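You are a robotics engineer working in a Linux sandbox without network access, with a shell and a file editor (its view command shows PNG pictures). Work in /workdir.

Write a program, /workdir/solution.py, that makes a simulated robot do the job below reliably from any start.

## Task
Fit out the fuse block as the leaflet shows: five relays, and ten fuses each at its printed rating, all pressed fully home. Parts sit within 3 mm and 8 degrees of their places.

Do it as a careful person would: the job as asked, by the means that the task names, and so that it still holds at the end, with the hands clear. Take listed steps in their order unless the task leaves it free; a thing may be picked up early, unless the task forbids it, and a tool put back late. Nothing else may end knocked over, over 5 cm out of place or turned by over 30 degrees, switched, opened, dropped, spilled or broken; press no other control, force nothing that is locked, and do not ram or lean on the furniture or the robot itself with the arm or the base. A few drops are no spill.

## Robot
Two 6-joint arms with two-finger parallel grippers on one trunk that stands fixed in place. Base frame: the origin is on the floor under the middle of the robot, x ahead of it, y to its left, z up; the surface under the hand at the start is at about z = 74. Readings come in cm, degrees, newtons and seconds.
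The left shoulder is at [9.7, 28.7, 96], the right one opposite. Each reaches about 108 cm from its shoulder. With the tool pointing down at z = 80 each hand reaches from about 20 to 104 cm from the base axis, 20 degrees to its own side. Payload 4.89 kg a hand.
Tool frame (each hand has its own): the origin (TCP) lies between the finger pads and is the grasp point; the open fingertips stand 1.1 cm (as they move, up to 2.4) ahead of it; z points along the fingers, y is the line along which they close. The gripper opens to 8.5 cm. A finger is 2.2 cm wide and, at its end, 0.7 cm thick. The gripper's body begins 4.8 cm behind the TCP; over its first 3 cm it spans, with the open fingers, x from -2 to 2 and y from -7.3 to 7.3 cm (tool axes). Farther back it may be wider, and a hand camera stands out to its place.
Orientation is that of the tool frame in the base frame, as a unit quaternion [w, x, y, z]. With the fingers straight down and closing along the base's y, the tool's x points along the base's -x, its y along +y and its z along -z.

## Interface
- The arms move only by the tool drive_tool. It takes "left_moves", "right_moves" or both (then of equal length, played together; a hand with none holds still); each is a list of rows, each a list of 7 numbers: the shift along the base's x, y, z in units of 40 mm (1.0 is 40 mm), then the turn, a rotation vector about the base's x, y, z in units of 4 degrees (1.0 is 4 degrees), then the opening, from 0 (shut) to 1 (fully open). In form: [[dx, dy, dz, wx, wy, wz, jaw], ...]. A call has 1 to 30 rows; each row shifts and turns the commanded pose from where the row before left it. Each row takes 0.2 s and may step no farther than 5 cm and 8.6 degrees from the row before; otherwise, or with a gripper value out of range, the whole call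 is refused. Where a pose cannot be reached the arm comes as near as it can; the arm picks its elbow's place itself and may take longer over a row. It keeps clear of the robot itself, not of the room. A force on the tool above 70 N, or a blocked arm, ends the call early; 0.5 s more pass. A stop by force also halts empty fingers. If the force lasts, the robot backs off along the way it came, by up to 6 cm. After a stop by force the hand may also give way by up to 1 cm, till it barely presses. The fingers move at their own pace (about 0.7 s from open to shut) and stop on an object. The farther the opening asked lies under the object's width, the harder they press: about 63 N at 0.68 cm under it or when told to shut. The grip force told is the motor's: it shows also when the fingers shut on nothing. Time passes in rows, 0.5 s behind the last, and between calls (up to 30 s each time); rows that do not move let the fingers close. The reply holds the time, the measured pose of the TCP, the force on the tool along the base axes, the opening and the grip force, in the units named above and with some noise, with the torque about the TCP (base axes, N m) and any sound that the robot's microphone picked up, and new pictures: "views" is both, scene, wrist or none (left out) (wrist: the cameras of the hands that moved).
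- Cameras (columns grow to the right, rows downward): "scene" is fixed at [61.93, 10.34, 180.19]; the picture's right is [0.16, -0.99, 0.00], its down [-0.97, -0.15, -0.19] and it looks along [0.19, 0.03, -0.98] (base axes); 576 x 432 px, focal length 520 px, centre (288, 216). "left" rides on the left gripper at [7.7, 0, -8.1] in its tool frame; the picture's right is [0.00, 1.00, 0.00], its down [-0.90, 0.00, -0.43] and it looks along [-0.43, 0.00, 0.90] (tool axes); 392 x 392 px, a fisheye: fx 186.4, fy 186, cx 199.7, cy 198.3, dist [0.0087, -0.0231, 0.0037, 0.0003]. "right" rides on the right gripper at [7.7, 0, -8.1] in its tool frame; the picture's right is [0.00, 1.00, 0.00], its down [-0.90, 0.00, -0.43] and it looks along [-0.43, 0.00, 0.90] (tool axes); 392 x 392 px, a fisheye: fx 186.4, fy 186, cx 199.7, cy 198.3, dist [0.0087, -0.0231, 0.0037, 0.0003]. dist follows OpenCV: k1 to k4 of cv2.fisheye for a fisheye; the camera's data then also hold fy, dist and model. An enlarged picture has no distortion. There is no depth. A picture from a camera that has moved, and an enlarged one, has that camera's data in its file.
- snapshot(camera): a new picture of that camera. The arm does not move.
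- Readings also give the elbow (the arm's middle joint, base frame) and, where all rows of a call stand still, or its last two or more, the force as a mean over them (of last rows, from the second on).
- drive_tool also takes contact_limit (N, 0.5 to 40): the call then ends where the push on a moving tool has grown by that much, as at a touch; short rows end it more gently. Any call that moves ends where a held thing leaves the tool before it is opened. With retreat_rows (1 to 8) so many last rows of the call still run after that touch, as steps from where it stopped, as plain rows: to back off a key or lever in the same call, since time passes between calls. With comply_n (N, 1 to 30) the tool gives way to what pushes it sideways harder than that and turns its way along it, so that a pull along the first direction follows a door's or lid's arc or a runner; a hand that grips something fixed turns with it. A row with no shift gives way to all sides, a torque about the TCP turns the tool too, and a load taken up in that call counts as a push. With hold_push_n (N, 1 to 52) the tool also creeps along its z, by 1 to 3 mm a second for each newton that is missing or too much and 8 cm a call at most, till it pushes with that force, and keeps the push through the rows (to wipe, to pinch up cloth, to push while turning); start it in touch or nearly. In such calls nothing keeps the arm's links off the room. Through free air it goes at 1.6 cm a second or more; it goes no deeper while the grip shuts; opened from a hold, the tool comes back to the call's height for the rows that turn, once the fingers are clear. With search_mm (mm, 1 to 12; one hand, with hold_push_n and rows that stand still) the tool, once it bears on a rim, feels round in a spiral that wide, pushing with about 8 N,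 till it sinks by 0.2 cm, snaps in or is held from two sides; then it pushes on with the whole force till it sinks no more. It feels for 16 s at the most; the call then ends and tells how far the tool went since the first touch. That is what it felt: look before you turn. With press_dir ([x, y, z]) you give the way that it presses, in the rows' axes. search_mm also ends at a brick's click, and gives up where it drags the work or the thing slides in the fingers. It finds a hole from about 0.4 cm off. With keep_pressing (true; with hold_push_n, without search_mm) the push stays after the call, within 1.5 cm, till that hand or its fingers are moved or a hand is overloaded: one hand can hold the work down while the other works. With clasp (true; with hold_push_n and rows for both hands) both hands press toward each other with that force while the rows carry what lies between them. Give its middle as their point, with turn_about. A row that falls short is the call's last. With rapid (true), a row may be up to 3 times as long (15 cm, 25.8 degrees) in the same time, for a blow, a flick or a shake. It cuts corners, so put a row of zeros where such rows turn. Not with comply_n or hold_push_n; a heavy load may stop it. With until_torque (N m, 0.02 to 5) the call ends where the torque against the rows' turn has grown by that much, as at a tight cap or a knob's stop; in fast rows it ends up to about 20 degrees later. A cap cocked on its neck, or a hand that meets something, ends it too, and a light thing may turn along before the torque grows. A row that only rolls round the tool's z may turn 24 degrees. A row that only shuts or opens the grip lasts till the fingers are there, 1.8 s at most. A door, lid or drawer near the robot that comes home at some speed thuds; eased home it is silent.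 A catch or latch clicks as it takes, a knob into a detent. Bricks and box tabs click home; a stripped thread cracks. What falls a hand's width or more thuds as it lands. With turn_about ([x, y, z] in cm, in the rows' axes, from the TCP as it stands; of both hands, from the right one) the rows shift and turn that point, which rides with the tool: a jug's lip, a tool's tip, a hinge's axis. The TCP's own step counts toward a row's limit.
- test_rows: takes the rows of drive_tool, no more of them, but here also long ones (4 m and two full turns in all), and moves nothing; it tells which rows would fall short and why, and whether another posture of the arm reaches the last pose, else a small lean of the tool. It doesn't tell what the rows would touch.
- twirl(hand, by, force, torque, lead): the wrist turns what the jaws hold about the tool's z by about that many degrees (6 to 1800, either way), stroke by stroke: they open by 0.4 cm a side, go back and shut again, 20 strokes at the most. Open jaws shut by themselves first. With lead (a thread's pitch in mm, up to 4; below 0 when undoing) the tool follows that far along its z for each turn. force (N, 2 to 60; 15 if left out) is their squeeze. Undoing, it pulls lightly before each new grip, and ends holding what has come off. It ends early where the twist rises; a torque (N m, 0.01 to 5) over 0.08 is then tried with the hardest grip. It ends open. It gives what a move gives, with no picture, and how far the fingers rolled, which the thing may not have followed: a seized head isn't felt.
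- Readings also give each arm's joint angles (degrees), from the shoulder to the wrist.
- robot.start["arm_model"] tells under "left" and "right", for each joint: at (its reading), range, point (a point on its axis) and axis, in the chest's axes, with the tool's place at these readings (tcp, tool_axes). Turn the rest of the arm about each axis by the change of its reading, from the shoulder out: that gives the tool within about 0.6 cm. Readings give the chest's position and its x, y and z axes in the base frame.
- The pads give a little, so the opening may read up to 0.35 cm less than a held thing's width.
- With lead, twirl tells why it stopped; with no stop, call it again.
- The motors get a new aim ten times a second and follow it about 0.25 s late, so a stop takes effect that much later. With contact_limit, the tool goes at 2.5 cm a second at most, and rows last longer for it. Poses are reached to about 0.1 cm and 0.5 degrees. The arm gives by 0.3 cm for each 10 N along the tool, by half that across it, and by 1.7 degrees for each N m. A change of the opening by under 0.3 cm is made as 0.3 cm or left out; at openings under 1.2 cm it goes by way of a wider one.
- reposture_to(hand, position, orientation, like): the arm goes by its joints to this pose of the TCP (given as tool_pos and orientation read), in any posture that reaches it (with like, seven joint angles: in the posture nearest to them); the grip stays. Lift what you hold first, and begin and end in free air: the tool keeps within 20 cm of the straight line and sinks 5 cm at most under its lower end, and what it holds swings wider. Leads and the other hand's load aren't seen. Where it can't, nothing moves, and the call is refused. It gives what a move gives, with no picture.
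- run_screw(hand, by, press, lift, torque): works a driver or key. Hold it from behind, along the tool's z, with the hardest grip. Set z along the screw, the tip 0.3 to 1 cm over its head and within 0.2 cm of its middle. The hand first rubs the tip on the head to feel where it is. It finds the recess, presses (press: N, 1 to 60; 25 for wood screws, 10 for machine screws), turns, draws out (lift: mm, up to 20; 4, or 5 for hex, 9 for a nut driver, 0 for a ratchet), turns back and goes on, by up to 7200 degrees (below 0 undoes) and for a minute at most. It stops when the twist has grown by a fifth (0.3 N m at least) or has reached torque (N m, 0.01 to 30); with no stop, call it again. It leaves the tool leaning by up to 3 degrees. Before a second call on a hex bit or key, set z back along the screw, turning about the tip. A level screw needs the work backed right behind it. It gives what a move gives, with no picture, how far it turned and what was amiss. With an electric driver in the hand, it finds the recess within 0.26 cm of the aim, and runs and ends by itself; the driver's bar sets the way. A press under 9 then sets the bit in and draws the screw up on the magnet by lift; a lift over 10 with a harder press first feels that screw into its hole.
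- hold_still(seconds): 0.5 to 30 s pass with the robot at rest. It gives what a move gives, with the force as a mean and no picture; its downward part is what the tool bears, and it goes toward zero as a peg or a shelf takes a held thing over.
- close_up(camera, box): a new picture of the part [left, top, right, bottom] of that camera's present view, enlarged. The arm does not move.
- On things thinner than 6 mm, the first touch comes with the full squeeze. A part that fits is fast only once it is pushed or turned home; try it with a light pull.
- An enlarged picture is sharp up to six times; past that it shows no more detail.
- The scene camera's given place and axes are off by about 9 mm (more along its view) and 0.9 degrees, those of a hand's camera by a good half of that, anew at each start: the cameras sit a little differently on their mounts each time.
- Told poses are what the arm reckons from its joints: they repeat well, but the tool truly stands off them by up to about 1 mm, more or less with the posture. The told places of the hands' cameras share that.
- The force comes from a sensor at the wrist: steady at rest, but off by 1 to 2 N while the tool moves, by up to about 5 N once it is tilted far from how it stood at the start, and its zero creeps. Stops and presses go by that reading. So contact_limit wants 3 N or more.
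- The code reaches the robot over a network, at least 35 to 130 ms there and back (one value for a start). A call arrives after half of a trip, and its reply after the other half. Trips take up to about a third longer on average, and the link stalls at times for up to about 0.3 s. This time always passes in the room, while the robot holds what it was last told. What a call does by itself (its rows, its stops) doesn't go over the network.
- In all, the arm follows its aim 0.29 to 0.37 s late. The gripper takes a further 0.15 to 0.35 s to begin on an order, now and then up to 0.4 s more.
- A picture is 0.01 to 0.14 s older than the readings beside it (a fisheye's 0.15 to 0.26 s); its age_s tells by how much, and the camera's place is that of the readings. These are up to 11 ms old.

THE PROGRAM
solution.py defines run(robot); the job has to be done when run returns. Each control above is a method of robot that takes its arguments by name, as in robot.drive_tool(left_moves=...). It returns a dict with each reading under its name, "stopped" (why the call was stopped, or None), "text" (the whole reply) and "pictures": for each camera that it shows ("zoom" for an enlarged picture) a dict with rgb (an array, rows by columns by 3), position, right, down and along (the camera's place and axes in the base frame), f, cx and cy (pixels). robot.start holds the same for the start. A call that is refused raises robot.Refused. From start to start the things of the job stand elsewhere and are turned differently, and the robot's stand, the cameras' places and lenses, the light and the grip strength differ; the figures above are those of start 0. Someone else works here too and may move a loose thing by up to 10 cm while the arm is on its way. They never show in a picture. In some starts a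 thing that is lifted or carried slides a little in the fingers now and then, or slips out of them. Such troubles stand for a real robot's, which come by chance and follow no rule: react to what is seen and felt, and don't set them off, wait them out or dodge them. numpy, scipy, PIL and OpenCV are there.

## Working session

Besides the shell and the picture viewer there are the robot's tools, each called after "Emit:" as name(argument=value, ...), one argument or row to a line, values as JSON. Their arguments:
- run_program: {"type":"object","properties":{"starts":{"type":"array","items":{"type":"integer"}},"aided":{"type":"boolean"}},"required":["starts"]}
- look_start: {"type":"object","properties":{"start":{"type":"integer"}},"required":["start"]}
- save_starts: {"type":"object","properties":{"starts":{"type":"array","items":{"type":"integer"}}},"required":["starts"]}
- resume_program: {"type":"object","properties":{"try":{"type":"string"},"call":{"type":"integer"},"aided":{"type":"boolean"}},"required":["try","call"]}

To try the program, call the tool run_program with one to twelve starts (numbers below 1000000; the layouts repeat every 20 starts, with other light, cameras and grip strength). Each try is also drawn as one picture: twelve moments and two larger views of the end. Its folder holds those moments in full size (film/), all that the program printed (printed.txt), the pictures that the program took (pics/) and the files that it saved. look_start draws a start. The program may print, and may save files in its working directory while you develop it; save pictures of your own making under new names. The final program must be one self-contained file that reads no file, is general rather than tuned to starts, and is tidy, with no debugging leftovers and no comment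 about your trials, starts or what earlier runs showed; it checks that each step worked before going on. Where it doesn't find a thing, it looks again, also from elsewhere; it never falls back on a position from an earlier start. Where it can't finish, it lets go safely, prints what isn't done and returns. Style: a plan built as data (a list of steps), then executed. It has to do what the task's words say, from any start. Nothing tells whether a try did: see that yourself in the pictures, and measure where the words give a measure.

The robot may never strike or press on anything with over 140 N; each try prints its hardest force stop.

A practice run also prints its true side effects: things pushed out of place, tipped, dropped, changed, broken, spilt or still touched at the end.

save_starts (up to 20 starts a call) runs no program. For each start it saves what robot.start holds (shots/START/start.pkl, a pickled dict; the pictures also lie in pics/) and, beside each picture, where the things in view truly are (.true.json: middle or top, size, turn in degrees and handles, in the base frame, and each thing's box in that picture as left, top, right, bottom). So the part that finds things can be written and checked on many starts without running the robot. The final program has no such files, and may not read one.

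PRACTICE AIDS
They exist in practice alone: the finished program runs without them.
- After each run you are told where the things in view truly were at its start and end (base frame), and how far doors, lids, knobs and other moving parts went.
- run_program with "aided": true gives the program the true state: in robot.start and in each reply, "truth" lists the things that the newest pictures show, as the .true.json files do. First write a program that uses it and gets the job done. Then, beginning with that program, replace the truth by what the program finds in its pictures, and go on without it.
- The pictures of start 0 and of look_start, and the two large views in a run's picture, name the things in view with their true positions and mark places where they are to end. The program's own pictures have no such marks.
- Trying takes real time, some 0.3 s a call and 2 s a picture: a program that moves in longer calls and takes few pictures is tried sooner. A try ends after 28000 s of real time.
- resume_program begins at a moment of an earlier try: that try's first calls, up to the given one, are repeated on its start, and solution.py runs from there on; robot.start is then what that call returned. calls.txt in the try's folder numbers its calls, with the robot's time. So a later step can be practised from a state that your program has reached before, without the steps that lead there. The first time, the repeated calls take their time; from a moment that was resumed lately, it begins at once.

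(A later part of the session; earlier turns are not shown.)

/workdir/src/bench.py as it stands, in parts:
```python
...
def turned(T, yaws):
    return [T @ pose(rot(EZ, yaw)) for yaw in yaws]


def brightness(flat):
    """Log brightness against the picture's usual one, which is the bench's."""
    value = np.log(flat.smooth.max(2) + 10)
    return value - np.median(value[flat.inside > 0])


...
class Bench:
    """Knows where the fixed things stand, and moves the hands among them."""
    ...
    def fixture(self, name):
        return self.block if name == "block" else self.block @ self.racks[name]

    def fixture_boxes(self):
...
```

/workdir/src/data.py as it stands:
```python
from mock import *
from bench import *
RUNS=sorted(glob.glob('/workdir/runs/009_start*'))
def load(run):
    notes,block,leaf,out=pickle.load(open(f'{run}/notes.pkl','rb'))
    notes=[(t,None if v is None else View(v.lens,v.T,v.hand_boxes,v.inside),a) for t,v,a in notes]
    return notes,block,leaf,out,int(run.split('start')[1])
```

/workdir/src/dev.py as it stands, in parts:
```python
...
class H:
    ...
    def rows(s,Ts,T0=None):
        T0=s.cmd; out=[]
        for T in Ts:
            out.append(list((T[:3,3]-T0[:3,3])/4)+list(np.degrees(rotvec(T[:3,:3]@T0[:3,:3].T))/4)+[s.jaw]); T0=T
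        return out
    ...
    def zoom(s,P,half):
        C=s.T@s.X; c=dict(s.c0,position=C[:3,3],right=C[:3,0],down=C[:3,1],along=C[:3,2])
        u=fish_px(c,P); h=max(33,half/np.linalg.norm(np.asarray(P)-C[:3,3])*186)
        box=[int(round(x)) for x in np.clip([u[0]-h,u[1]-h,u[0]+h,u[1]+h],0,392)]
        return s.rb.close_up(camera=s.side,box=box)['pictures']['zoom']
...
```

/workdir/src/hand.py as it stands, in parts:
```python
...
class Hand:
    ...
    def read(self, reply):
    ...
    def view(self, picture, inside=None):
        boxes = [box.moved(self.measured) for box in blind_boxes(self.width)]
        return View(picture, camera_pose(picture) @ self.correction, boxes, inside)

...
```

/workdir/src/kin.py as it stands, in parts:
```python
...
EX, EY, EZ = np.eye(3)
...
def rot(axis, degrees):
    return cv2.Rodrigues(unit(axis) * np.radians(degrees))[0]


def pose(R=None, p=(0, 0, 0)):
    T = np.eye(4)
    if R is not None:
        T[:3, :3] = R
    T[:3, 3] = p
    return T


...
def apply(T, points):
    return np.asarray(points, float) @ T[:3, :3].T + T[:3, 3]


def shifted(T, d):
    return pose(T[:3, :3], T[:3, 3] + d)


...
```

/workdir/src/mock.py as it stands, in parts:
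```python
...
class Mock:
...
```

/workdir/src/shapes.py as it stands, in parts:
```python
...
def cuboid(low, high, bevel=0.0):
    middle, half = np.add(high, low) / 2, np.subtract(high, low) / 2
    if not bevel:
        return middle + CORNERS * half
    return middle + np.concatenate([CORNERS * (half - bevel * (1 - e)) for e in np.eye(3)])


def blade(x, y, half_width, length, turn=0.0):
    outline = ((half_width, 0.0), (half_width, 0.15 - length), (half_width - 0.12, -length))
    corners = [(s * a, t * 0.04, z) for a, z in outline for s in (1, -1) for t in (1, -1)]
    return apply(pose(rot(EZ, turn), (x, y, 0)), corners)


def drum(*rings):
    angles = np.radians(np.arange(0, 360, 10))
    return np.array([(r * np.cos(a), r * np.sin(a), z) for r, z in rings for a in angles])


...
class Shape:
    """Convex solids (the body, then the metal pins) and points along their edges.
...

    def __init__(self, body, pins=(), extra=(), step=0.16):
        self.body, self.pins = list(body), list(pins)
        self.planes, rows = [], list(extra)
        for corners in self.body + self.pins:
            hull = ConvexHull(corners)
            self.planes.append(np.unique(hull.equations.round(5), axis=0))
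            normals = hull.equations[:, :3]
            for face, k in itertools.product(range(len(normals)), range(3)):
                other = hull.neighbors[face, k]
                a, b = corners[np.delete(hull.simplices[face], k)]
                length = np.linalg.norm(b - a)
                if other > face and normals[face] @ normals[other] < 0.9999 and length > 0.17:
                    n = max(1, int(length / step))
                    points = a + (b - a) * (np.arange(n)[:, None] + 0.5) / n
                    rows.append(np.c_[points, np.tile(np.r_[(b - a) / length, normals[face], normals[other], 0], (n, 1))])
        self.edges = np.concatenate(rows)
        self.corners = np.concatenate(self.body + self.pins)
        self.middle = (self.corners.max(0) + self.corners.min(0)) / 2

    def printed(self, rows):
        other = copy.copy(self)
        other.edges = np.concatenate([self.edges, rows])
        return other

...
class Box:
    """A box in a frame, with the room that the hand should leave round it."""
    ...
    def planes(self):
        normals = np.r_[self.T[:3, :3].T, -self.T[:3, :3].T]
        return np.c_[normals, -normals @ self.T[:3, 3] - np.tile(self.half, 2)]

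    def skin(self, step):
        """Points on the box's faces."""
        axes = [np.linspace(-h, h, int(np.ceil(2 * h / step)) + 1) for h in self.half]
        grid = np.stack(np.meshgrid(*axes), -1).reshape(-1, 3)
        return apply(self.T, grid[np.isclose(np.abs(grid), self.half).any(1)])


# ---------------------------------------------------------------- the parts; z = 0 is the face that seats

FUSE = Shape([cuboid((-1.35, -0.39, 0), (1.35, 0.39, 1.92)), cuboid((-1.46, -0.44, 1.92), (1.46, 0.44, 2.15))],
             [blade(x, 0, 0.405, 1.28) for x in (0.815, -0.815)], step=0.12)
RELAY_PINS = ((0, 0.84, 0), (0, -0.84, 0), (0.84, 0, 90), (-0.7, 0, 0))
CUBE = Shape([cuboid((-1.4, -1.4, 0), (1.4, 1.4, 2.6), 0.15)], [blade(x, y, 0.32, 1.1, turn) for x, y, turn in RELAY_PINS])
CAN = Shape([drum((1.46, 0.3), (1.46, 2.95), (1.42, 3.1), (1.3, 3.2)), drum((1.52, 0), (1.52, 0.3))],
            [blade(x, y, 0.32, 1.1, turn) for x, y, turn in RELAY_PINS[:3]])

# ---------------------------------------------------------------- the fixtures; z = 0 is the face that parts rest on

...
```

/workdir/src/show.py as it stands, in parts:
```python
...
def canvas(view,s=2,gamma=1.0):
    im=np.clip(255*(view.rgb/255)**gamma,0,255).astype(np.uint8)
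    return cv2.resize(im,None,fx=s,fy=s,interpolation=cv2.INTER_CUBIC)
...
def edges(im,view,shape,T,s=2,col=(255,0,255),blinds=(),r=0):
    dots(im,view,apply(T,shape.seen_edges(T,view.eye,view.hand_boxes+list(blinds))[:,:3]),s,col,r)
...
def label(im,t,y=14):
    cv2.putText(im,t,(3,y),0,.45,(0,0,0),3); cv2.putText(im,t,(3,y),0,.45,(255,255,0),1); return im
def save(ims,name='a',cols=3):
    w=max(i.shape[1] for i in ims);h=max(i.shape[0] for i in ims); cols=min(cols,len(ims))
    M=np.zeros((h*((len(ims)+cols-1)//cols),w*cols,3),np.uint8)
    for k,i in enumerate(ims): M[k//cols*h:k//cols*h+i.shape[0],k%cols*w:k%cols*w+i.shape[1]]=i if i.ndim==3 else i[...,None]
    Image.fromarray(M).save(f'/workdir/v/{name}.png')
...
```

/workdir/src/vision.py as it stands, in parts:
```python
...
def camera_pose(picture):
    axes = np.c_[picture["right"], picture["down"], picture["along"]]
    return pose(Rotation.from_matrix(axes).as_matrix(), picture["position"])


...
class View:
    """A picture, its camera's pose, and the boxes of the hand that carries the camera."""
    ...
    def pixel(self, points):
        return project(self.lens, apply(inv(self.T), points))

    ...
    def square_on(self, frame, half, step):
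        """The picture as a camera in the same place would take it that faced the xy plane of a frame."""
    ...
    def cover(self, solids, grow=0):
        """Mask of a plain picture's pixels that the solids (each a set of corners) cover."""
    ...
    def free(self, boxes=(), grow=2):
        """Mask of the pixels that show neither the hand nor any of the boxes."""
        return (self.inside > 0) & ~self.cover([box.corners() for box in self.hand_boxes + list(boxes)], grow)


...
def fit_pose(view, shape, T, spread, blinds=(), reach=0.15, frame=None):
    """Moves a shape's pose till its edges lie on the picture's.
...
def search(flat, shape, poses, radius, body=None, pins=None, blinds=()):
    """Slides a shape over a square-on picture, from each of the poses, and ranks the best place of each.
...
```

View /workdir/v/a.png

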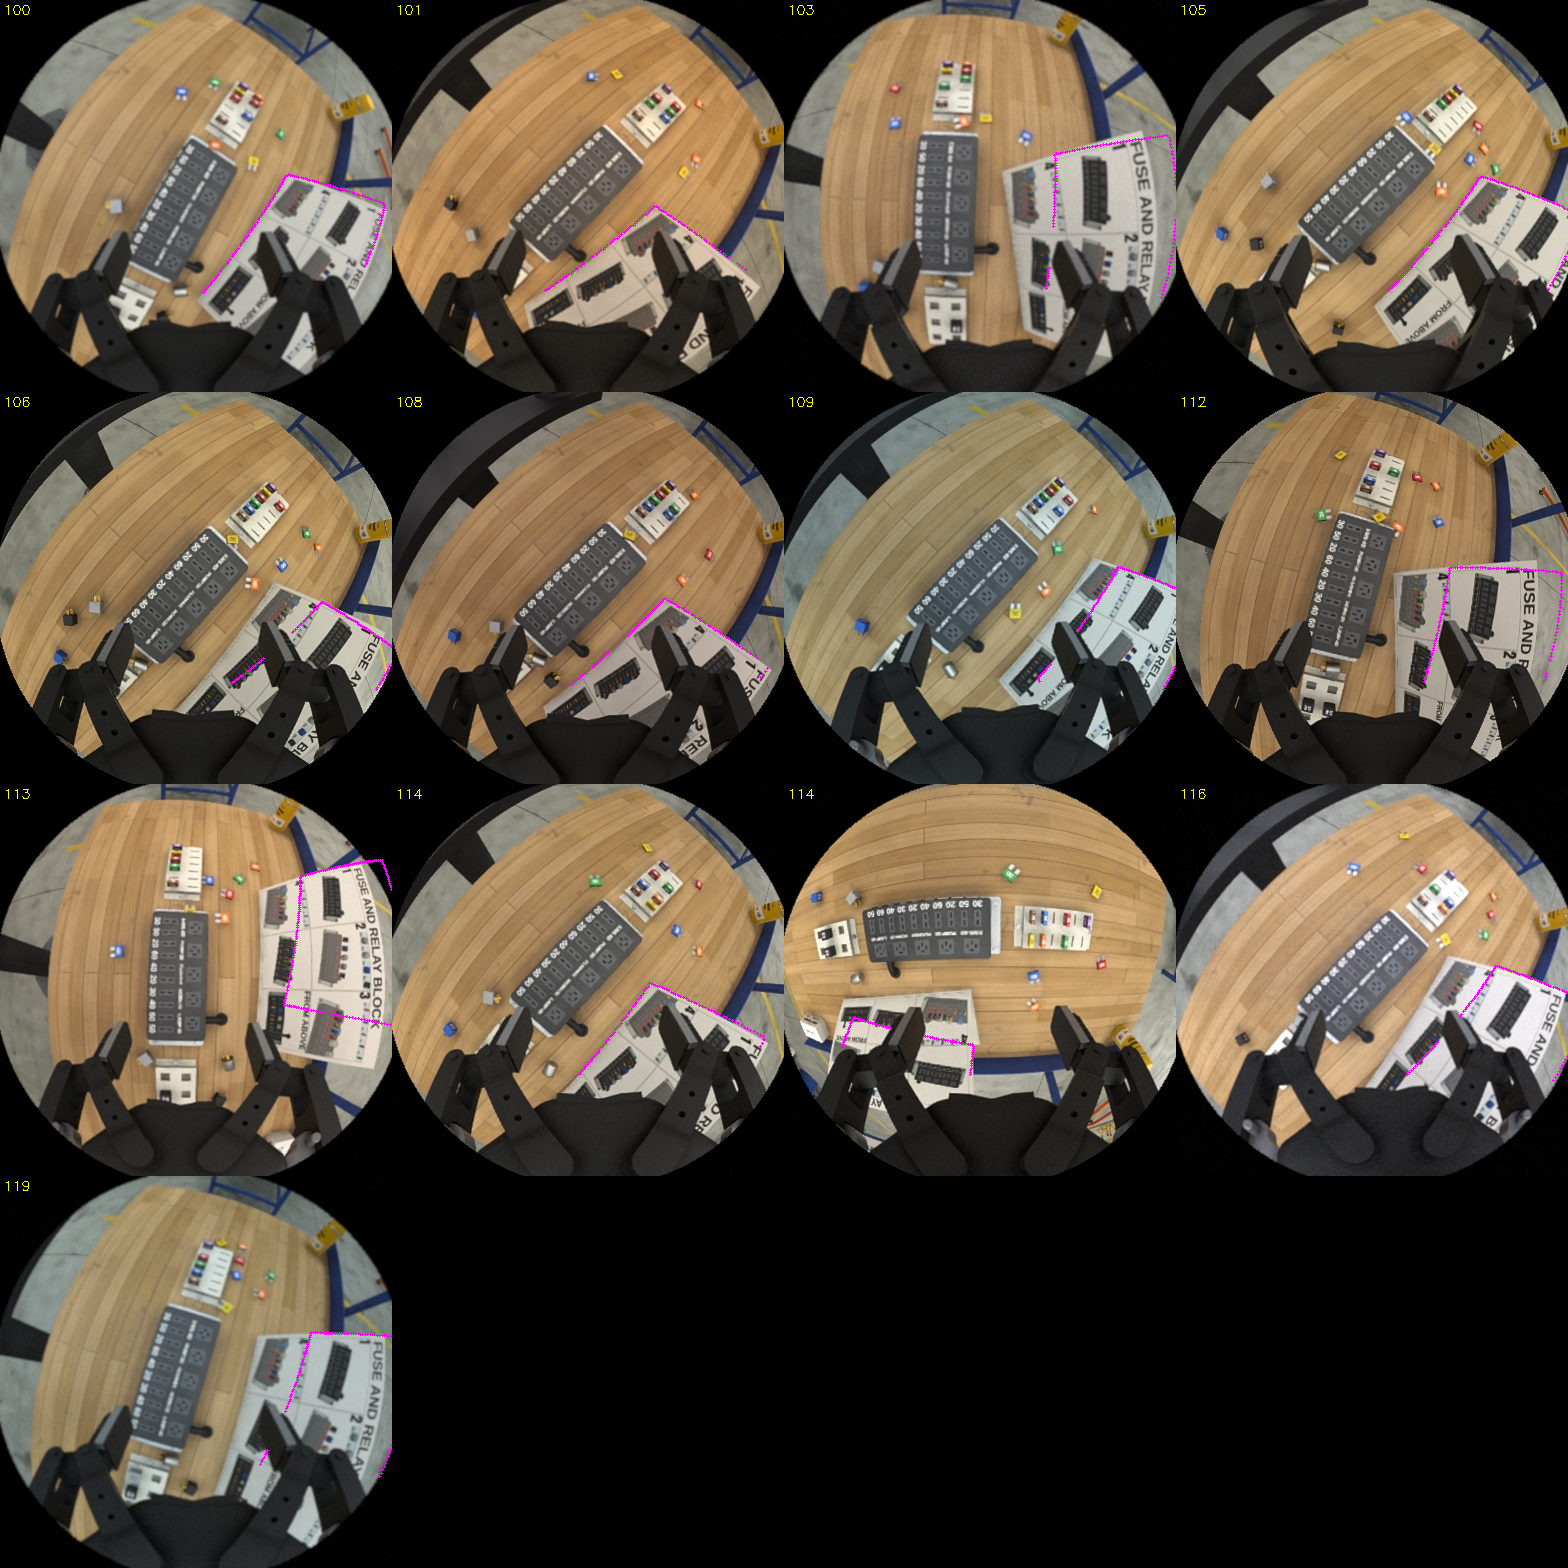

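```bash
cd /workdir && cat >> src/data.py <<'E'
def pic(path):
    c=json.load(open(path+'.json')); c={k:(np.array(v) if isinstance(v,list) else v) for k,v in c.items()}; c['rgb']=np.array(Image.open(path+'.png').convert('RGB')); return c
E
cat runs/009_start105/pics/009_zoom.json; echo; cat > t.py <<'E'
import sys; sys.path.insert(0,'src')
from data import *
for k,B in ((105,pose(p=(66.41,5.37,77.75))),(113,pose(p=(86.45,-10,77.5)))):
  for f in sorted(glob.glob(f'runs/009_start{k}/pics/*zoom.png'))[:5]:
    c=pic(f[:-4]); v=View(c,camera_pose(c)); t=time.time()
    flat=v.square_on(B,(9,17),.08)
    ray=(B[:3,3]-v.eye); ray=ray/-ray[2]
    r=search(flat,BLOCK,[T for dz in np.arange(-1.6,1.7,.4) for T in turned(shifted(B,-dz*EZ),(-1.5,0,1.5))],2.4)
    T=r[0][1]
    for reach in (.25,.12): T,s=fit_pose(v,BLOCK,T,(.5,.5,.8,1,1,1),reach=reach,frame=pose(p=T[:3,3]))
    print(k,round(r[0][0],2),pp(r[0][1]),round(s,2),pp(T),round(time.time()-t,2))
E
python t.py
cat > t2.py <<'E'
import sys; sys.path.insert(0,'src')
from data import *
ims=[]
for run in RUNS[:8]:
    notes,block,leaf,out,k=load(run)
    for t,v,a in notes:
        if t=='part' and 'flasher' in a[1]['name'] and len(ims)<18 or t=='near' and 'flasher' in a[1]['name'] and len(ims)<18: ims.append(label(canvas(v,1)[46:346,46:346].copy(),str(k)))
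save(ims,'a',6)
E
python t2.py
```

```text
{"position": [60.4, 12.95, 97.93], "right": [0.0015, 1.0, -0.0027], "down": [0.9035, -0.0003, 0.4286], "along": [0.4286, -0.003, -0.9035], "f": 427.3, "cx": 198.0, "cy": 286.7, "age_s": 0.191}
105 0.4 [66.08  5.29 79.35  0.    0.    0.  ] 0.95 [66.01  5.33 79.67  0.2  -0.57  0.01] 0.4
105 0.4 [66.08  5.37 79.35  0.    0.    0.  ] 0.94 [66.02  5.33 79.75  0.18 -0.55 -0.01] 0.41
105 0.47 [66.08  3.96 79.35  0.    0.    0.  ] 0.84 [66.15  4.08 79.45  0.3  -0.07 -0.05] 0.44
105 0.53 [66.16  4.22 79.35  0.    0.    0.  ] 0.93 [66.15  4.24 79.57  0.27  0.29  0.13] 0.42
105 0.51 [65.5   4.87 79.35  0.    0.    0.  ] 0.96 [65.57  4.9  79.45  0.2  -0.54 -0.09] 0.45
113 0.53 [ 87.58 -11.13  77.9    0.     0.     0.  ] 0.86 [ 87.58 -11.01  77.78  -0.59  -0.04  -0.06] 0.41
113 0.5 [ 87.58 -11.13  77.9    0.     0.     0.  ] 0.86 [ 87.6  -11.    77.64  -0.61  -0.06  -0.04] 0.42
113 0.51 [88.31 -8.85 77.9   0.    0.    0.  ] 0.81 [87.99 -9.21 78.13 -0.35 -0.38 -0.32] 0.45
113 0.65 [87.49 -8.35 77.9   0.    0.    0.  ] 0.92 [87.33 -8.54 78.05  0.12 -0.44 -0.05] 0.42
113 0.51 [ 88.23 -10.98  77.9    0.     0.     0.  ] 0.9 [ 87.79 -10.93  78.12  -0.45  -0.02  -0.32] 0.44
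```

View /workdir/v/a.png

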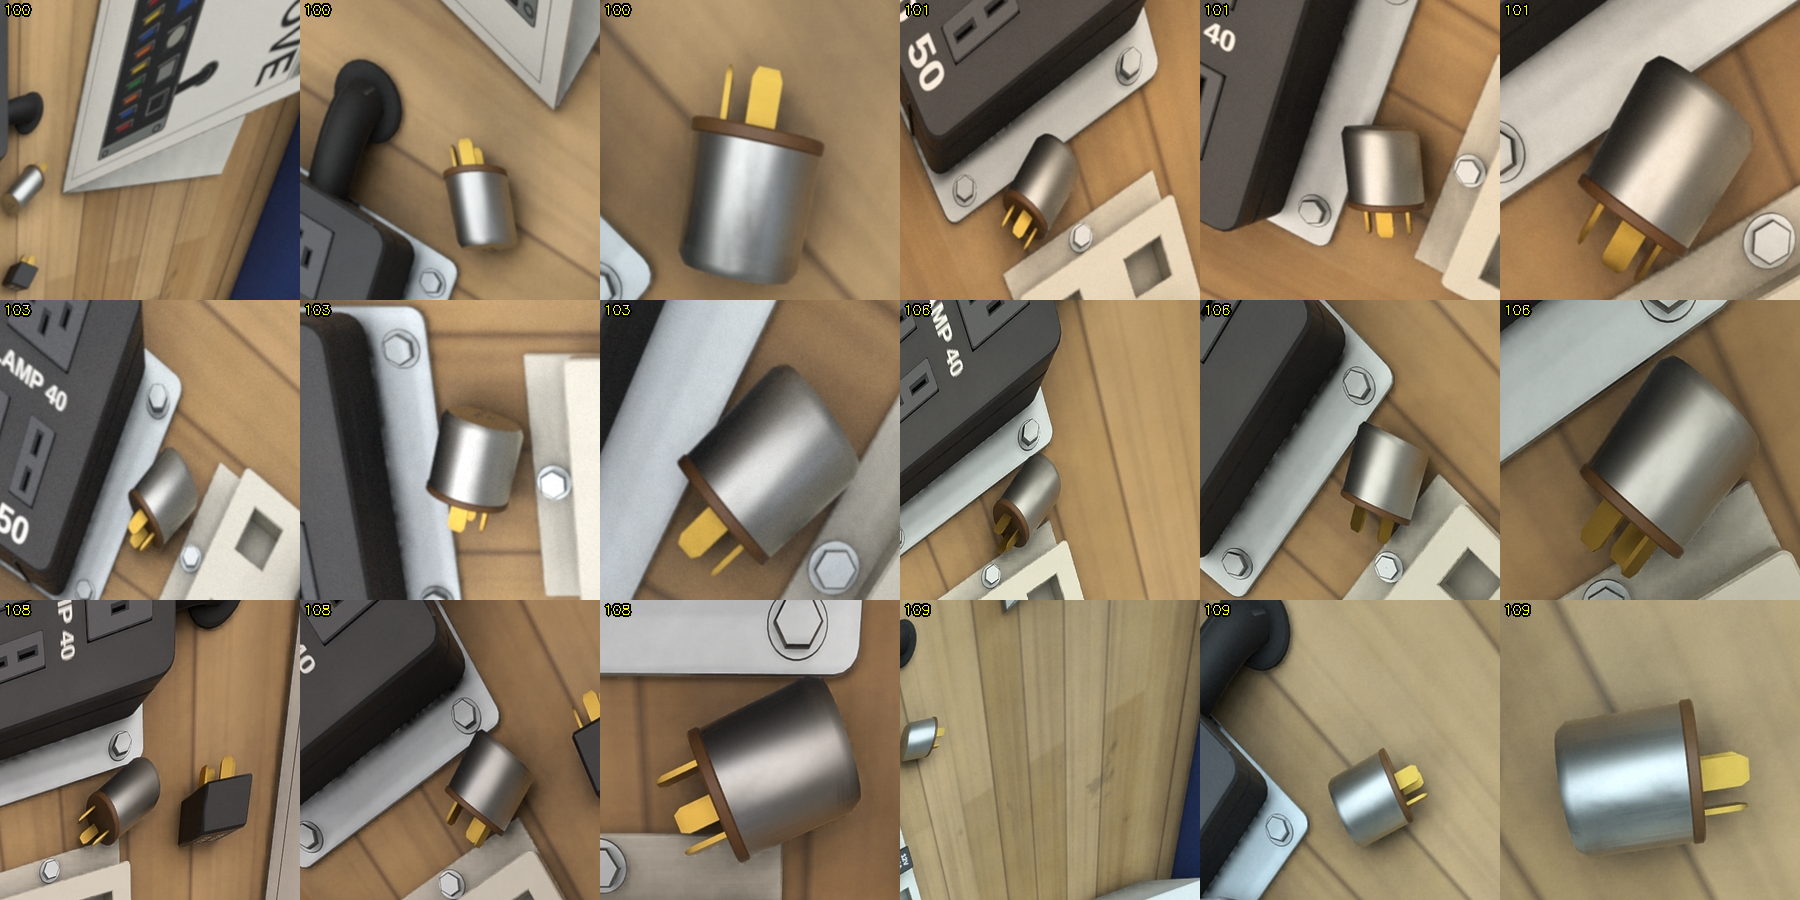

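```bash
cd /workdir && cat > t.py <<'E'
import sys; sys.path.insert(0,'src')
from data import *
from collections import defaultdict
S=defaultdict(list)
def feat(rgb): 
    L=np.log(rgb+10); return np.stack([L[...,0]-L[...,1],L[...,2]-L[...,1],np.log(rgb.max(-1)+10)],-1)
for run in RUNS:
    notes,block,leaf,out,k=load(run); wood={}
    for t,v,a in notes:
        if t=='over' and a[0] not in wood:
            f=v.square_on(pose(p=(*v.eye[:2],74)),20,.4); wood[a[0]]=np.median(feat(f.smooth)[f.free()],0); S['wood abs'].append(wood[a[0]])
            F=feat(f.smooth)[f.free()]-wood[a[0]]; F=F[np.hypot(F[:,0],F[:,1])<.25]; S['wood sd'].append(F.std(0))
        if t=='rack':
            p=apply(block,(0,29.2 if a[0]=='left' else -29.2,-2.63)); f=v.square_on(pose(p=p),(4,7),.1); S['rack'].append(np.median(feat(f.smooth).reshape(-1,3),0)-wood[a[0]])
        if t in('part','near'):
            side,th=a; p=np.array(th['centre']); p[2]=th['foot_top_z'][1]-.1
            u=v.pixel(p)
            if u.min()<40 or u.max()>350: continue
            f=v.square_on(pose(p=p),.3 if th['tilt']<20 and 'fuse' in th['name'] else 1.0,.04); F=feat(f.smooth).reshape(-1,3)-wood[side]
            if 'fuse' in th['name']:
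                sat=np.hypot(*(F[:,:2]+wood[side][:2]-[.1,-.1]).T); d=np.hypot(F[:,0],F[:,1]); sc=np.minimum(sat,d); F=F[sc>np.percentile(sc,65)]
            S[th['name']+(' up' if th['tilt']<20 and 'fuse' not in th['name'] else '')].append(np.median(F,0))
            if t=='near' and th['tilt']>20:
                S['local wood'].append(np.median(feat(v.smooth).reshape(-1,3),0)-wood[side])
for n,x in sorted(S.items()): x=np.array(x); print(f'{n:24s}',len(x),np.median(x,0).round(2),x.min(0).round(2),x.max(0).round(2))
E
python t.py
```

```text
black relay              24 [-0.18  0.32 -0.79] [-0.19  0.31 -0.97] [-0.18  0.33 -0.58]
black relay up           14 [-0.19  0.31 -0.72] [-0.19  0.31 -0.8 ] [-0.18  0.32 -0.54]
blue fuse                21 [-0.59  0.83  0.1 ] [-0.65  0.3  -1.36] [-0.18  0.86  0.34]
blue relay               27 [-0.53  0.84  0.07] [-0.59  0.8  -0.13] [-0.49  0.88  0.31]
blue relay up            2 [-0.48  0.8   0.03] [-0.48  0.79 -0.  ] [-0.47  0.8   0.06]
crimp terminal box up    2 [-0.2   0.29  0.24] [-0.21  0.27  0.21] [-0.18  0.32  0.27]
green fuse               24 [-0.86 -0.19 -0.02] [-0.94 -0.25 -0.15] [-0.54  0.    0.19]
grey relay               30 [-0.2   0.32 -0.01] [-0.2   0.31 -0.14] [-0.19  0.32  0.14]
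grey relay up            1 [-0.2   0.31 -0.  ] [-0.2   0.31 -0.  ] [-0.2   0.31 -0.  ]
leaflet up               5 [-0.17  0.28 -0.59] [-0.19  0.27 -2.93] [-0.17  0.3  -0.47]
local wood               41 [ 0.    0.01 -0.11] [-0.19 -0.01 -0.28] [0.02 0.3  0.07]
orange fuse              37 [ 0.32 -0.32  0.3 ] [ 0.26 -0.48  0.11] [ 0.38 -0.15  0.44]
rack                     44 [-0.17  0.25  0.14] [-0.18  0.24 -0.03] [-0.17  0.26  0.33]
red fuse                 21 [0.74 0.33 0.16] [0.37 0.3  0.03] [0.84 0.34 0.33]
round flasher relay      30 [-0.19  0.29 -0.19] [-0.19  0.26 -0.42] [-0.16  0.3   0.06]
round flasher relay up   1 [-0.18  0.25  0.25] [-0.18  0.25  0.25] [-0.18  0.25  0.25]
wood abs                 22 [ 0.2  -0.32  5.2 ] [ 0.09 -0.39  4.86] [ 0.26 -0.25  5.37]
wood sd                  22 [0.02 0.04 0.08] [0.02 0.04 0.07] [0.03 0.05 0.13]
yellow fuse              33 [-0.06 -0.68  0.28] [-0.12 -0.9   0.08] [-0.04 -0.56  0.48]
```

```bash
cd /workdir && python - <<'E'
s=open('/workdir/src/shapes.py').read()
i=s.index('    def __init__(self, body, pins=()'); j=s.index('    def printed')
s=s[:i]+'''    def __init__(self, body, pins=(), extra=(), step=0.16, exact_pins=True):
        self.body, self.pins = list(body), list(pins)
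        self.planes, rows = [], list(extra)
        for corners in self.body + self.pins * exact_pins:
            hull = ConvexHull(corners)
            self.planes.append(np.unique(hull.equations.round(5), axis=0))
            normals = hull.equations[:, :3]
            for face, k in itertools.product(range(len(normals)), range(3)):
                other = hull.neighbors[face, k]
                a, b = corners[np.delete(hull.simplices[face], k)]
                length = np.linalg.norm(b - a)
                if other > face and normals[face] @ normals[other] < 0.9999 and length > 0.17:
                    n = max(1, int(length / step))
                    points = a + (b - a) * (np.arange(n)[:, None] + 0.5) / n
                    rows.append(np.c_[points, np.tile(np.r_[(b - a) / length, normals[face], normals[other], 0], (n, 1))])
        self.edges = np.concatenate(rows)
        self.corners = np.concatenate(self.body + self.pins)
        self.middle = (self.corners.max(0) + self.corners.min(0)) / 2

    def boxes(self, T):
        return [Box(T, np.concatenate(solids).min(0), np.concatenate(solids).max(0)) for solids in (self.body, self.pins)]

    def resting(self, R, point):
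        """The pose in which the shape, turned by R, stands on a level surface with its middle over a point."""
        corners = self.corners @ R.T
        return pose(R, point - np.r_[(R @ self.middle)[:2], corners[:, 2].min()])

'''+s[j:]
i=s.index('RELAY_PINS ='); j=s.index('# ---------------------------------------------------------------- the fixtures')
s=s[:i]+'''RELAY_PINS = ((0, 0.84, 0), (0, -0.84, 0), (0.84, 0, 90), (-0.7, 0, 0))
PIN_BUNDLE = [cuboid((-0.9, -0.9, -1.1), (0.9, 0.9, 0))]
CUBE = Shape([cuboid((-1.4, -1.4, 0), (1.4, 1.4, 2.6), 0.15)], PIN_BUNDLE, exact_pins=False)
CAN = Shape([drum((1.46, 0.25), (1.46, 2.95), (1.42, 3.1), (1.3, 3.2)), drum((1.52, 0), (1.52, 0.25))], PIN_BUNDLE, exact_pins=False)

'''+s[j:]
s=s.replace('''def blade(x, y, half_width, length, turn=0.0):
    outline = ((half_width, 0.0), (half_width, 0.15 - length), (half_width - 0.12, -length))
    corners = [(s * a, t * 0.04, z) for a, z in outline for s in (1, -1) for t in (1, -1)]
    return apply(pose(rot(EZ, turn), (x, y, 0)), corners)''','''def blade(x, half_width, length):
    outline = ((half_width, 0.0), (half_width, 0.15 - length), (half_width - 0.12, -length))
    return np.array([(x + s * a, t * 0.04, z) for a, z in outline for s in (1, -1) for t in (1, -1)])''').replace("blade(x, 0, 0.405, 1.28)","blade(x, 0.405, 1.28)")
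i=s.index('    def skin'); j=s.index('# ---------------------------------------------------------------- the parts')
s=s[:i].rstrip()+'\n\n\n'+s[j:]
open('/workdir/src/shapes.py','w').write(s)
E
cat > src/parts.py <<'E'
from reach import *  # build: drop

# ---------------------------------------------------------------- telling the parts apart

# Hues as (log red/green, log blue/green), counted from the hue of the bench's wood so that a colour cast drops out.
HUES = {"wood": (0.0, 0.0), "neutral": (-0.18, 0.29), "blue": (-0.55, 0.82), "green": (-0.8, -0.16), "red": (0.72, 0.33),
        "orange": (0.33, -0.32), "yellow": (-0.06, -0.66), "purple": (0.2, 0.95), "brown": (0.22, 0.17)}

# Each kind's shape, the look of its body and of its pins.
KINDS = {"20 A fuse": (FUSE, "yellow", "neutral"), "30 A fuse": (FUSE, "green", "neutral"), "40 A fuse": (FUSE, "orange", "neutral"),
         "50 A fuse": (FUSE, "red", "neutral"), "60 A fuse": (FUSE, "blue", "neutral"), "70 A fuse": (FUSE, "brown", "neutral"),
         "100 A fuse": (FUSE, "purple", "neutral"), "black relay": (CUBE, "black", "yellow"), "blue relay": (CUBE, "blue", "yellow"),
         "grey relay": (CUBE, "grey", "yellow"), "flasher": (CAN, "neutral", "yellow")}

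LYING = rot(EX, 90)


def tones(view):
    """Per pixel the hue's two numbers and the log brightness."""
    log = np.log(view.smooth + 10)
    return np.dstack([log[..., 0] - log[..., 1], log[..., 2] - log[..., 1], log.max(2)])


def looks(view, wood):
    """For each look a map: 1 where the picture clearly has it, -1 where it clearly hasn't."""
    tone = tones(view) - wood
    apart = np.stack([np.linalg.norm(tone[..., :2] - hue, axis=2) for hue in HUES.values()])
    maps = {name: np.clip((np.delete(apart, i, 0).min(0) - apart[i]) / 0.1, -1, 1) for i, name in enumerate(HUES)}
    dark = np.clip((-0.38 - tone[..., 2]) / 0.12, -1, 1)
    maps["black"] = np.minimum(np.maximum(maps["neutral"], np.clip((-1.2 - tone[..., 2]) / 0.2, -1, 1)), dark)
    maps["grey"] = np.minimum(maps["neutral"], np.clip((tone[..., 2] + 0.5) / 0.12, -1, 1))
    return maps


class Part:
    """A fuse or relay. Its pose is None while it is in a hand."""

    def __init__(self, kind, T):
        self.kind, self.shape, self.T = kind, KINDS[kind][0], T
        self.keyed = False
        self.seat = None

    @property
    def middle(self):
        return apply(self.T, self.shape.middle)

    @property
    def upright(self):
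        return self.T[2, 2] > 0.9

    def boxes(self):
        return [] if self.T is None else self.shape.boxes(self.T)


def match(view, wood, kind, poses, radius, spread, fixtures, others):
    """The best of the poses for a kind of part, slid by up to radius and then fitted: (merit, pose).

    The merit is above 1 where edges and colour both bear the part out.
    """
    shape, body, pins = KINDS[kind]
    flat = view.square_on(pose(p=apply(poses[0], shape.middle)), radius + 3.6, 0.07)
    maps = looks(flat, wood)
    taken = flat.cover([box.corners() for box in others])
    if ((maps[body] > 0) & flat.free() & ~taken).sum() * 0.07 ** 2 < 1.0:
        return 0.0, poses[0]
    plain = ~flat.cover([box.corners() for box in fixtures])
    telling = [maps[name] * ~taken * (plain | (name in HUES and name != "neutral") | (maps[name] < 0)) for name in (body, pins)]
    score, T = search(flat, shape, poses, radius, *telling)[0]
    T, agreement = fit_pose(view, shape, T, spread, fixtures + others)
    solid = flat.cover([apply(T, corners) for corners in shape.body]) & flat.free() & ~taken
    fill = (maps[body][solid] > 0).mean() if solid.sum() > 100 else 0.0
    return (score, agreement, fill), T
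E
cat > t.py <<'E'
import sys; sys.path.insert(0,'src')
from data import *
from parts import *
NAME={'yellow fuse':'20 A fuse','green fuse':'30 A fuse','orange fuse':'40 A fuse','red fuse':'50 A fuse','blue fuse':'60 A fuse','brown fuse':'70 A fuse','purple fuse':'100 A fuse','round flasher relay':'flasher'}
rng=np.random.default_rng(0); R=[]
for run in RUNS:
    notes,block,leaf,out,k=load(run); wood={}
    b=Bench(Mock(k%20)); b.block=block; fx=b.fixture_boxes()
    for t,v,a in notes:
        if t=='over' and a[0] not in wood:
            f=v.square_on(pose(p=(*v.eye[:2],74)),20,.4); wood[a[0]]=np.median(tones(f)[f.free()],0)
        if t in('part','near') and a[1]['tilt']>20:
            side,th=a; p=np.array(th['centre']); u=v.pixel(p); true=NAME.get(th['name'],th['name'])
            if u.min()<60 or u.max()>330 or true not in KINDS: continue
            q=np.r_[p[:2]+rng.uniform(-.7,.7,2),b.top]; res={}; t0=time.time()
            for kind,(shape,_,_) in KINDS.items():
                m,T=match(v,wood[side],kind,[shape.resting(rot(EZ,y)@LYING,q) for y in range(0,360,10)],1.5,(.3,.3,.15,4,4,6),fx,[])
                if m: res[kind]=(np.array(m),T)
            R.append((k,t,true,th,res,v,time.time()-t0))
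pickle.dump(R,open('v/R.pkl','wb'))
E
cat > t2.py <<'E'
import sys; sys.path.insert(0,'src')
from data import *
from parts import *
from collections import defaultdict
R=pickle.load(open('v/R.pkl','rb')); S=defaultdict(list); ims=[]
W=np.array([1,1,1])
for k,t,true,th,res,v,dt in R:
    if true not in res: print('missed',k,t,true); ims.append(label(canvas(v,1),f'{k} missed {true}')); continue
    m,T=res[true]; sh=KINDS[true][0]; e=apply(T,sh.middle)-th['centre']; wrong=max([(x[0]@W,n) for n,x in res.items() if n!=true and np.linalg.norm(apply(x[1],KINDS[n][0].middle)-th['centre'])<2.2],default=(0,''))
    S[true,t].append(np.r_[m,np.linalg.norm(e[:2]),abs(e[2]),m@W-wrong[0],dt])
    if m@W-wrong[0]<.2 or np.linalg.norm(e[:2])>.3 or m@W<1.7:
        print(k,t,true,m.round(2),e.round(2),wrong[1],res[wrong[1]][0].round(2) if wrong[1] else '')
        im=canvas(v,1); edges(im,v,sh,T,1); ims.append(label(im,f'{k} {true}'))
for n,x in sorted(S.items()): x=np.array(x); print(f'{str(n):28s}',len(x),np.median(x,0).round(2),x.min(0)[[0,1,2,5]].round(2),x.max(0)[3:5].round(2))
if ims: save(ims[:15],'a',5)
E
time python t.py; python t2.py
```

```text
100 part grey relay [0.71 0.61 0.59] [0.1  0.11 0.07] flasher [0.77 0.46 0.82]
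101 part flasher [0.51 0.36 0.87] [ 0.65  1.19 -0.06] grey relay [0.39 0.33 0.54]
101 part black relay [1.21 0.61 0.79] [-0.29 -0.7  -0.04] flasher [0.66 0.43 0.52]
101 part 20 A fuse [1.61 0.89 0.91] [-0.27  0.13 -0.05] grey relay [0.49 0.5  0.11]
106 part grey relay [0.79 0.77 0.61] [-0.05  0.07  0.1 ] flasher [0.75 0.4  0.85]
missed 113 part 60 A fuse
116 part grey relay [0.64 0.31 0.9 ] [-0.62  0.52 -0.09] flasher [0.57 0.31 0.93]
119 part flasher [0.43 0.36 0.64] [ 1.31  0.09 -0.01] grey relay [0.29 0.31 0.54]
('20 A fuse', 'near')        3 [1.66 0.8  0.85 0.04 0.17 1.82 0.65] [1.59 0.73 0.84 1.73] [0.08 0.22]
('20 A fuse', 'part')        30 [1.76 0.85 0.88 0.09 0.05 2.23 0.64] [1.3  0.65 0.77 1.29] [0.31 0.18]
('30 A fuse', 'part')        18 [1.73 0.81 0.78 0.1  0.06 2.29 0.58] [1.49 0.74 0.69 1.47] [0.27 0.17]
('40 A fuse', 'near')        1 [1.64 0.74 0.79 0.08 0.13 1.67 0.8 ] [1.64 0.74 0.79 1.67] [0.08 0.13]
('40 A fuse', 'part')        34 [1.54 0.84 0.74 0.12 0.09 2.31 0.57] [1.24 0.66 0.62 1.03] [0.27 0.25]
('50 A fuse', 'part')        15 [1.61 0.88 0.7  0.07 0.07 1.16 0.71] [1.19 0.74 0.6  0.82] [0.12 0.26]
('60 A fuse', 'part')        20 [1.65 0.83 0.75 0.12 0.06 1.88 0.74] [1.43 0.75 0.67 1.42] [0.2 0.2]
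('black relay', 'near')      8 [1.64 1.   0.9  0.06 0.01 1.17 0.54] [1.57 1.   0.89 1.05] [0.1  0.06]
('black relay', 'part')      16 [1.27 0.85 0.81 0.1  0.05 1.13 0.52] [1.06 0.61 0.61 0.98] [0.76 0.08]
('blue relay', 'near')       9 [1.66 1.   0.94 0.05 0.02 1.6  0.53] [1.53 0.97 0.93 1.49] [0.08 0.07]
('blue relay', 'part')       18 [1.31 0.82 0.84 0.1  0.05 0.87 0.85] [0.98 0.68 0.69 0.26] [0.24 0.1 ]
('flasher', 'near')          10 [0.9  0.63 0.8  0.06 0.09 0.61 0.52] [0.83 0.59 0.69 0.23] [0.16 0.23]
('flasher', 'part')          20 [0.78 0.61 0.68 0.11 0.06 0.67 0.54] [0.43 0.36 0.55 0.28] [1.35 0.14]
('grey relay', 'near')       10 [1.55 1.   0.97 0.07 0.03 1.29 0.54] [1.   0.98 0.94 0.78] [0.11 0.08]
('grey relay', 'part')       19 [0.99 0.77 0.76 0.08 0.08 0.57 0.65] [ 0.59  0.31  0.59 -0.15] [0.81 0.19]
real	2m31.026s
user	2m28.851s
sys	0m2.303s
```

View /workdir/v/a.png

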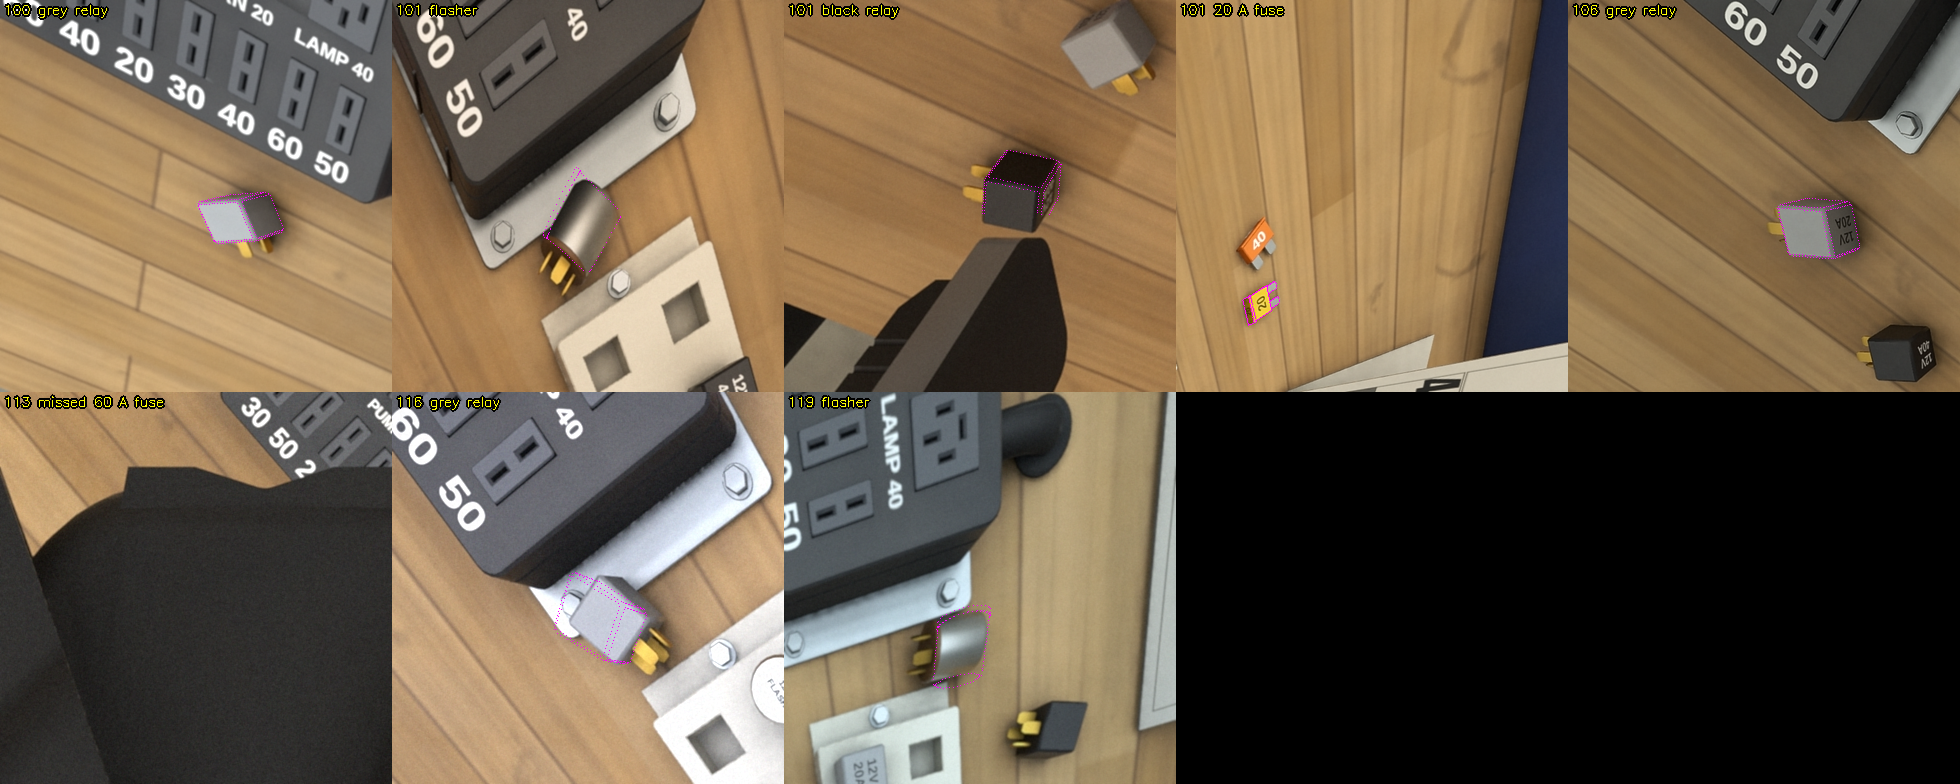

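```bash
cd /workdir && ls src
```

```text
__pycache__
bench.py
data.py
dev.py
fit0.py
hand.py
kin.py
mock.py
parts.py
reach.py
shapes.py
show.py
vision.py
```

```bash
cd /workdir && cat > t.py <<'E'
import sys; sys.path.insert(0,'src')
from data import *
from parts import *
from collections import defaultdict
NAME={'yellow fuse':'20 A fuse','green fuse':'30 A fuse','orange fuse':'40 A fuse','red fuse':'50 A fuse','blue fuse':'60 A fuse','brown fuse':'70 A fuse','purple fuse':'100 A fuse','round flasher relay':'flasher'}
S=defaultdict(list); ims=[]; H=defaultdict(list)
for run in RUNS:
    notes,block,leaf,out,k=load(run); wood={}
    b=Bench(Mock(k%20)); b.block=block; fx=b.fixture_boxes(); tr=[t for n in notes if n[0]=='truth' for t in n[2][0]] if 0 else [t for n in notes if n[0]=='truth' for t in n[2]]
    for t,v,a in notes:
        if t=='over' and a[0] not in wood:
            f=v.square_on(pose(p=(*v.eye[:2],74)),20,.4); wood[a[0]]=np.median(tones(f)[f.free()],0)
        if t=='rack':
            side=a[0]; F=b.fixture('holder' if side=='left' else 'tray')
            for xy in (HOLDER_SLOTS if side=='left' else TRAY_POCKETS):
                P=F@pose(p=(*xy,0)); near=[x for x in tr if np.linalg.norm(np.array(x['centre'][:2])-P[:2,3])<.6 and x['tilt']<20]
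                true=NAME.get(near[0]['name'],near[0]['name']) if near else 'none'; res={}
                if true in('70 A fuse','100 A fuse'):
                    f=v.square_on(P@pose(p=(0,0,2.15)),(1.3,.35),.04); T_=(tones(f)-wood[side]).reshape(-1,3); d=np.linalg.norm(T_[:,:2]-HUES['neutral'],axis=1); H[true].append(np.median(T_[d>np.percentile(d,60)],0))
                for kind,(shape,_,_) in KINDS.items():
                    if (shape is FUSE)!=(side=='left'): continue
                    m,T=match(v,wood[side],kind,turned(P,range(0,90,10) if shape is CUBE else [0]),.35,(.15,.15,.05,2,2,4),fx,[])
                    if m: res[kind]=np.array(m)
                best=max(res,key=lambda n:res[n].sum()) if res else None
                if true=='none': S['none '+side].append(np.r_[res[best],res[best].sum(),0] if best else np.zeros(5))
                elif true in res: S[true].append(np.r_[res[true],res[true].sum(),res[true].sum()-max([x.sum() for n,x in res.items() if n!=true],default=0)])
                else: print('miss',k,true)
        if t=='near' and a[1]['tilt']<20 and 'relay' in a[1]['name']:
            th=a[1]; f=v.square_on(pose(rot(EZ,-90),(*th['centre'][:2],th['foot_top_z'][1])),1.7,.017); ims.append(label(canvas(f,1),str(k)))
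for n,x in sorted(S.items()): x=np.array(x); print(f'{str(n):16s}',len(x),np.median(x,0).round(2),x.min(0).round(2),x.max(0).round(2))
for n,x in H.items(): print(n,np.median(x,0),np.min(x,0),np.max(x,0))
save(ims,'a',9)
E
time python t.py
```

```text
miss 100 70 A fuse
miss 100 70 A fuse
miss 101 70 A fuse
miss 101 70 A fuse
miss 103 70 A fuse
miss 103 70 A fuse
miss 106 70 A fuse
miss 106 70 A fuse
miss 108 70 A fuse
miss 108 70 A fuse
miss 109 70 A fuse
miss 109 70 A fuse
miss 112 70 A fuse
miss 112 70 A fuse
miss 113 70 A fuse
miss 113 70 A fuse
miss 114 70 A fuse
miss 114 70 A fuse
miss 116 70 A fuse
miss 116 70 A fuse
miss 119 70 A fuse
miss 119 70 A fuse
100 A fuse       2 [0.82 0.63 0.44 1.89 1.89] [0.79 0.63 0.43 1.85 1.85] [0.86 0.63 0.44 1.93 1.93]
20 A fuse        14 [1.17 0.82 0.66 2.63 1.45] [1.01 0.7  0.58 2.45 1.27] [1.25 0.91 0.69 2.76 1.54]
30 A fuse        26 [1.15 0.82 0.66 2.61 1.51] [0.98 0.68 0.57 2.29 1.25] [1.29 0.9  0.74 2.83 2.76]
40 A fuse        8 [0.9  0.71 0.42 2.03 0.7 ] [0.76 0.66 0.37 1.9  0.46] [0.98 0.92 0.46 2.32 1.02]
50 A fuse        28 [ 0.9   0.78  0.42  2.09 -0.03] [ 0.74  0.66  0.35  1.82 -0.23] [1.02 0.93 0.51 2.45 0.31]
60 A fuse        22 [1.12 0.88 0.62 2.62 1.41] [0.98 0.76 0.54 2.38 1.18] [1.23 0.95 0.71 2.81 2.71]
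black relay      28 [1.05 0.91 0.79 2.76 0.63] [0.98 0.73 0.73 2.56 0.41] [1.16 0.95 0.84 2.86 0.86]
blue relay       4 [1.31 0.83 0.71 2.85 1.38] [1.24 0.69 0.67 2.61 1.28] [1.38 0.88 0.74 3.01 1.49]
flasher          2 [0.74 0.64 0.97 2.35 0.51] [0.63 0.64 0.93 2.2  0.43] [0.85 0.65 1.   2.49 0.58]
grey relay       2 [0.55 0.6  1.   2.15 0.31] [0.48 0.6  1.   2.08 0.19] [0.62 0.61 1.   2.23 0.42]
none left        142 [0.1  0.45 0.   0.55 0.  ] [-0.  0.  0.  0.  0.] [0.92 0.69 0.48 2.03 0.  ]
none right       96 [0.22 0.26 0.99 1.43 0.  ] [0.13 0.11 0.85 1.24 0.  ] [0.33 0.37 1.   1.59 0.  ]
70 A fuse [ 0.082  0.121 -0.201] [ 0.061  0.102 -0.337] [ 0.104  0.149 -0.038]
100 A fuse [0.11  0.866 0.137] [0.099 0.854 0.062] [0.121 0.879 0.211]
real	0m46.728s
user	0m45.851s
sys	0m0.704s
```

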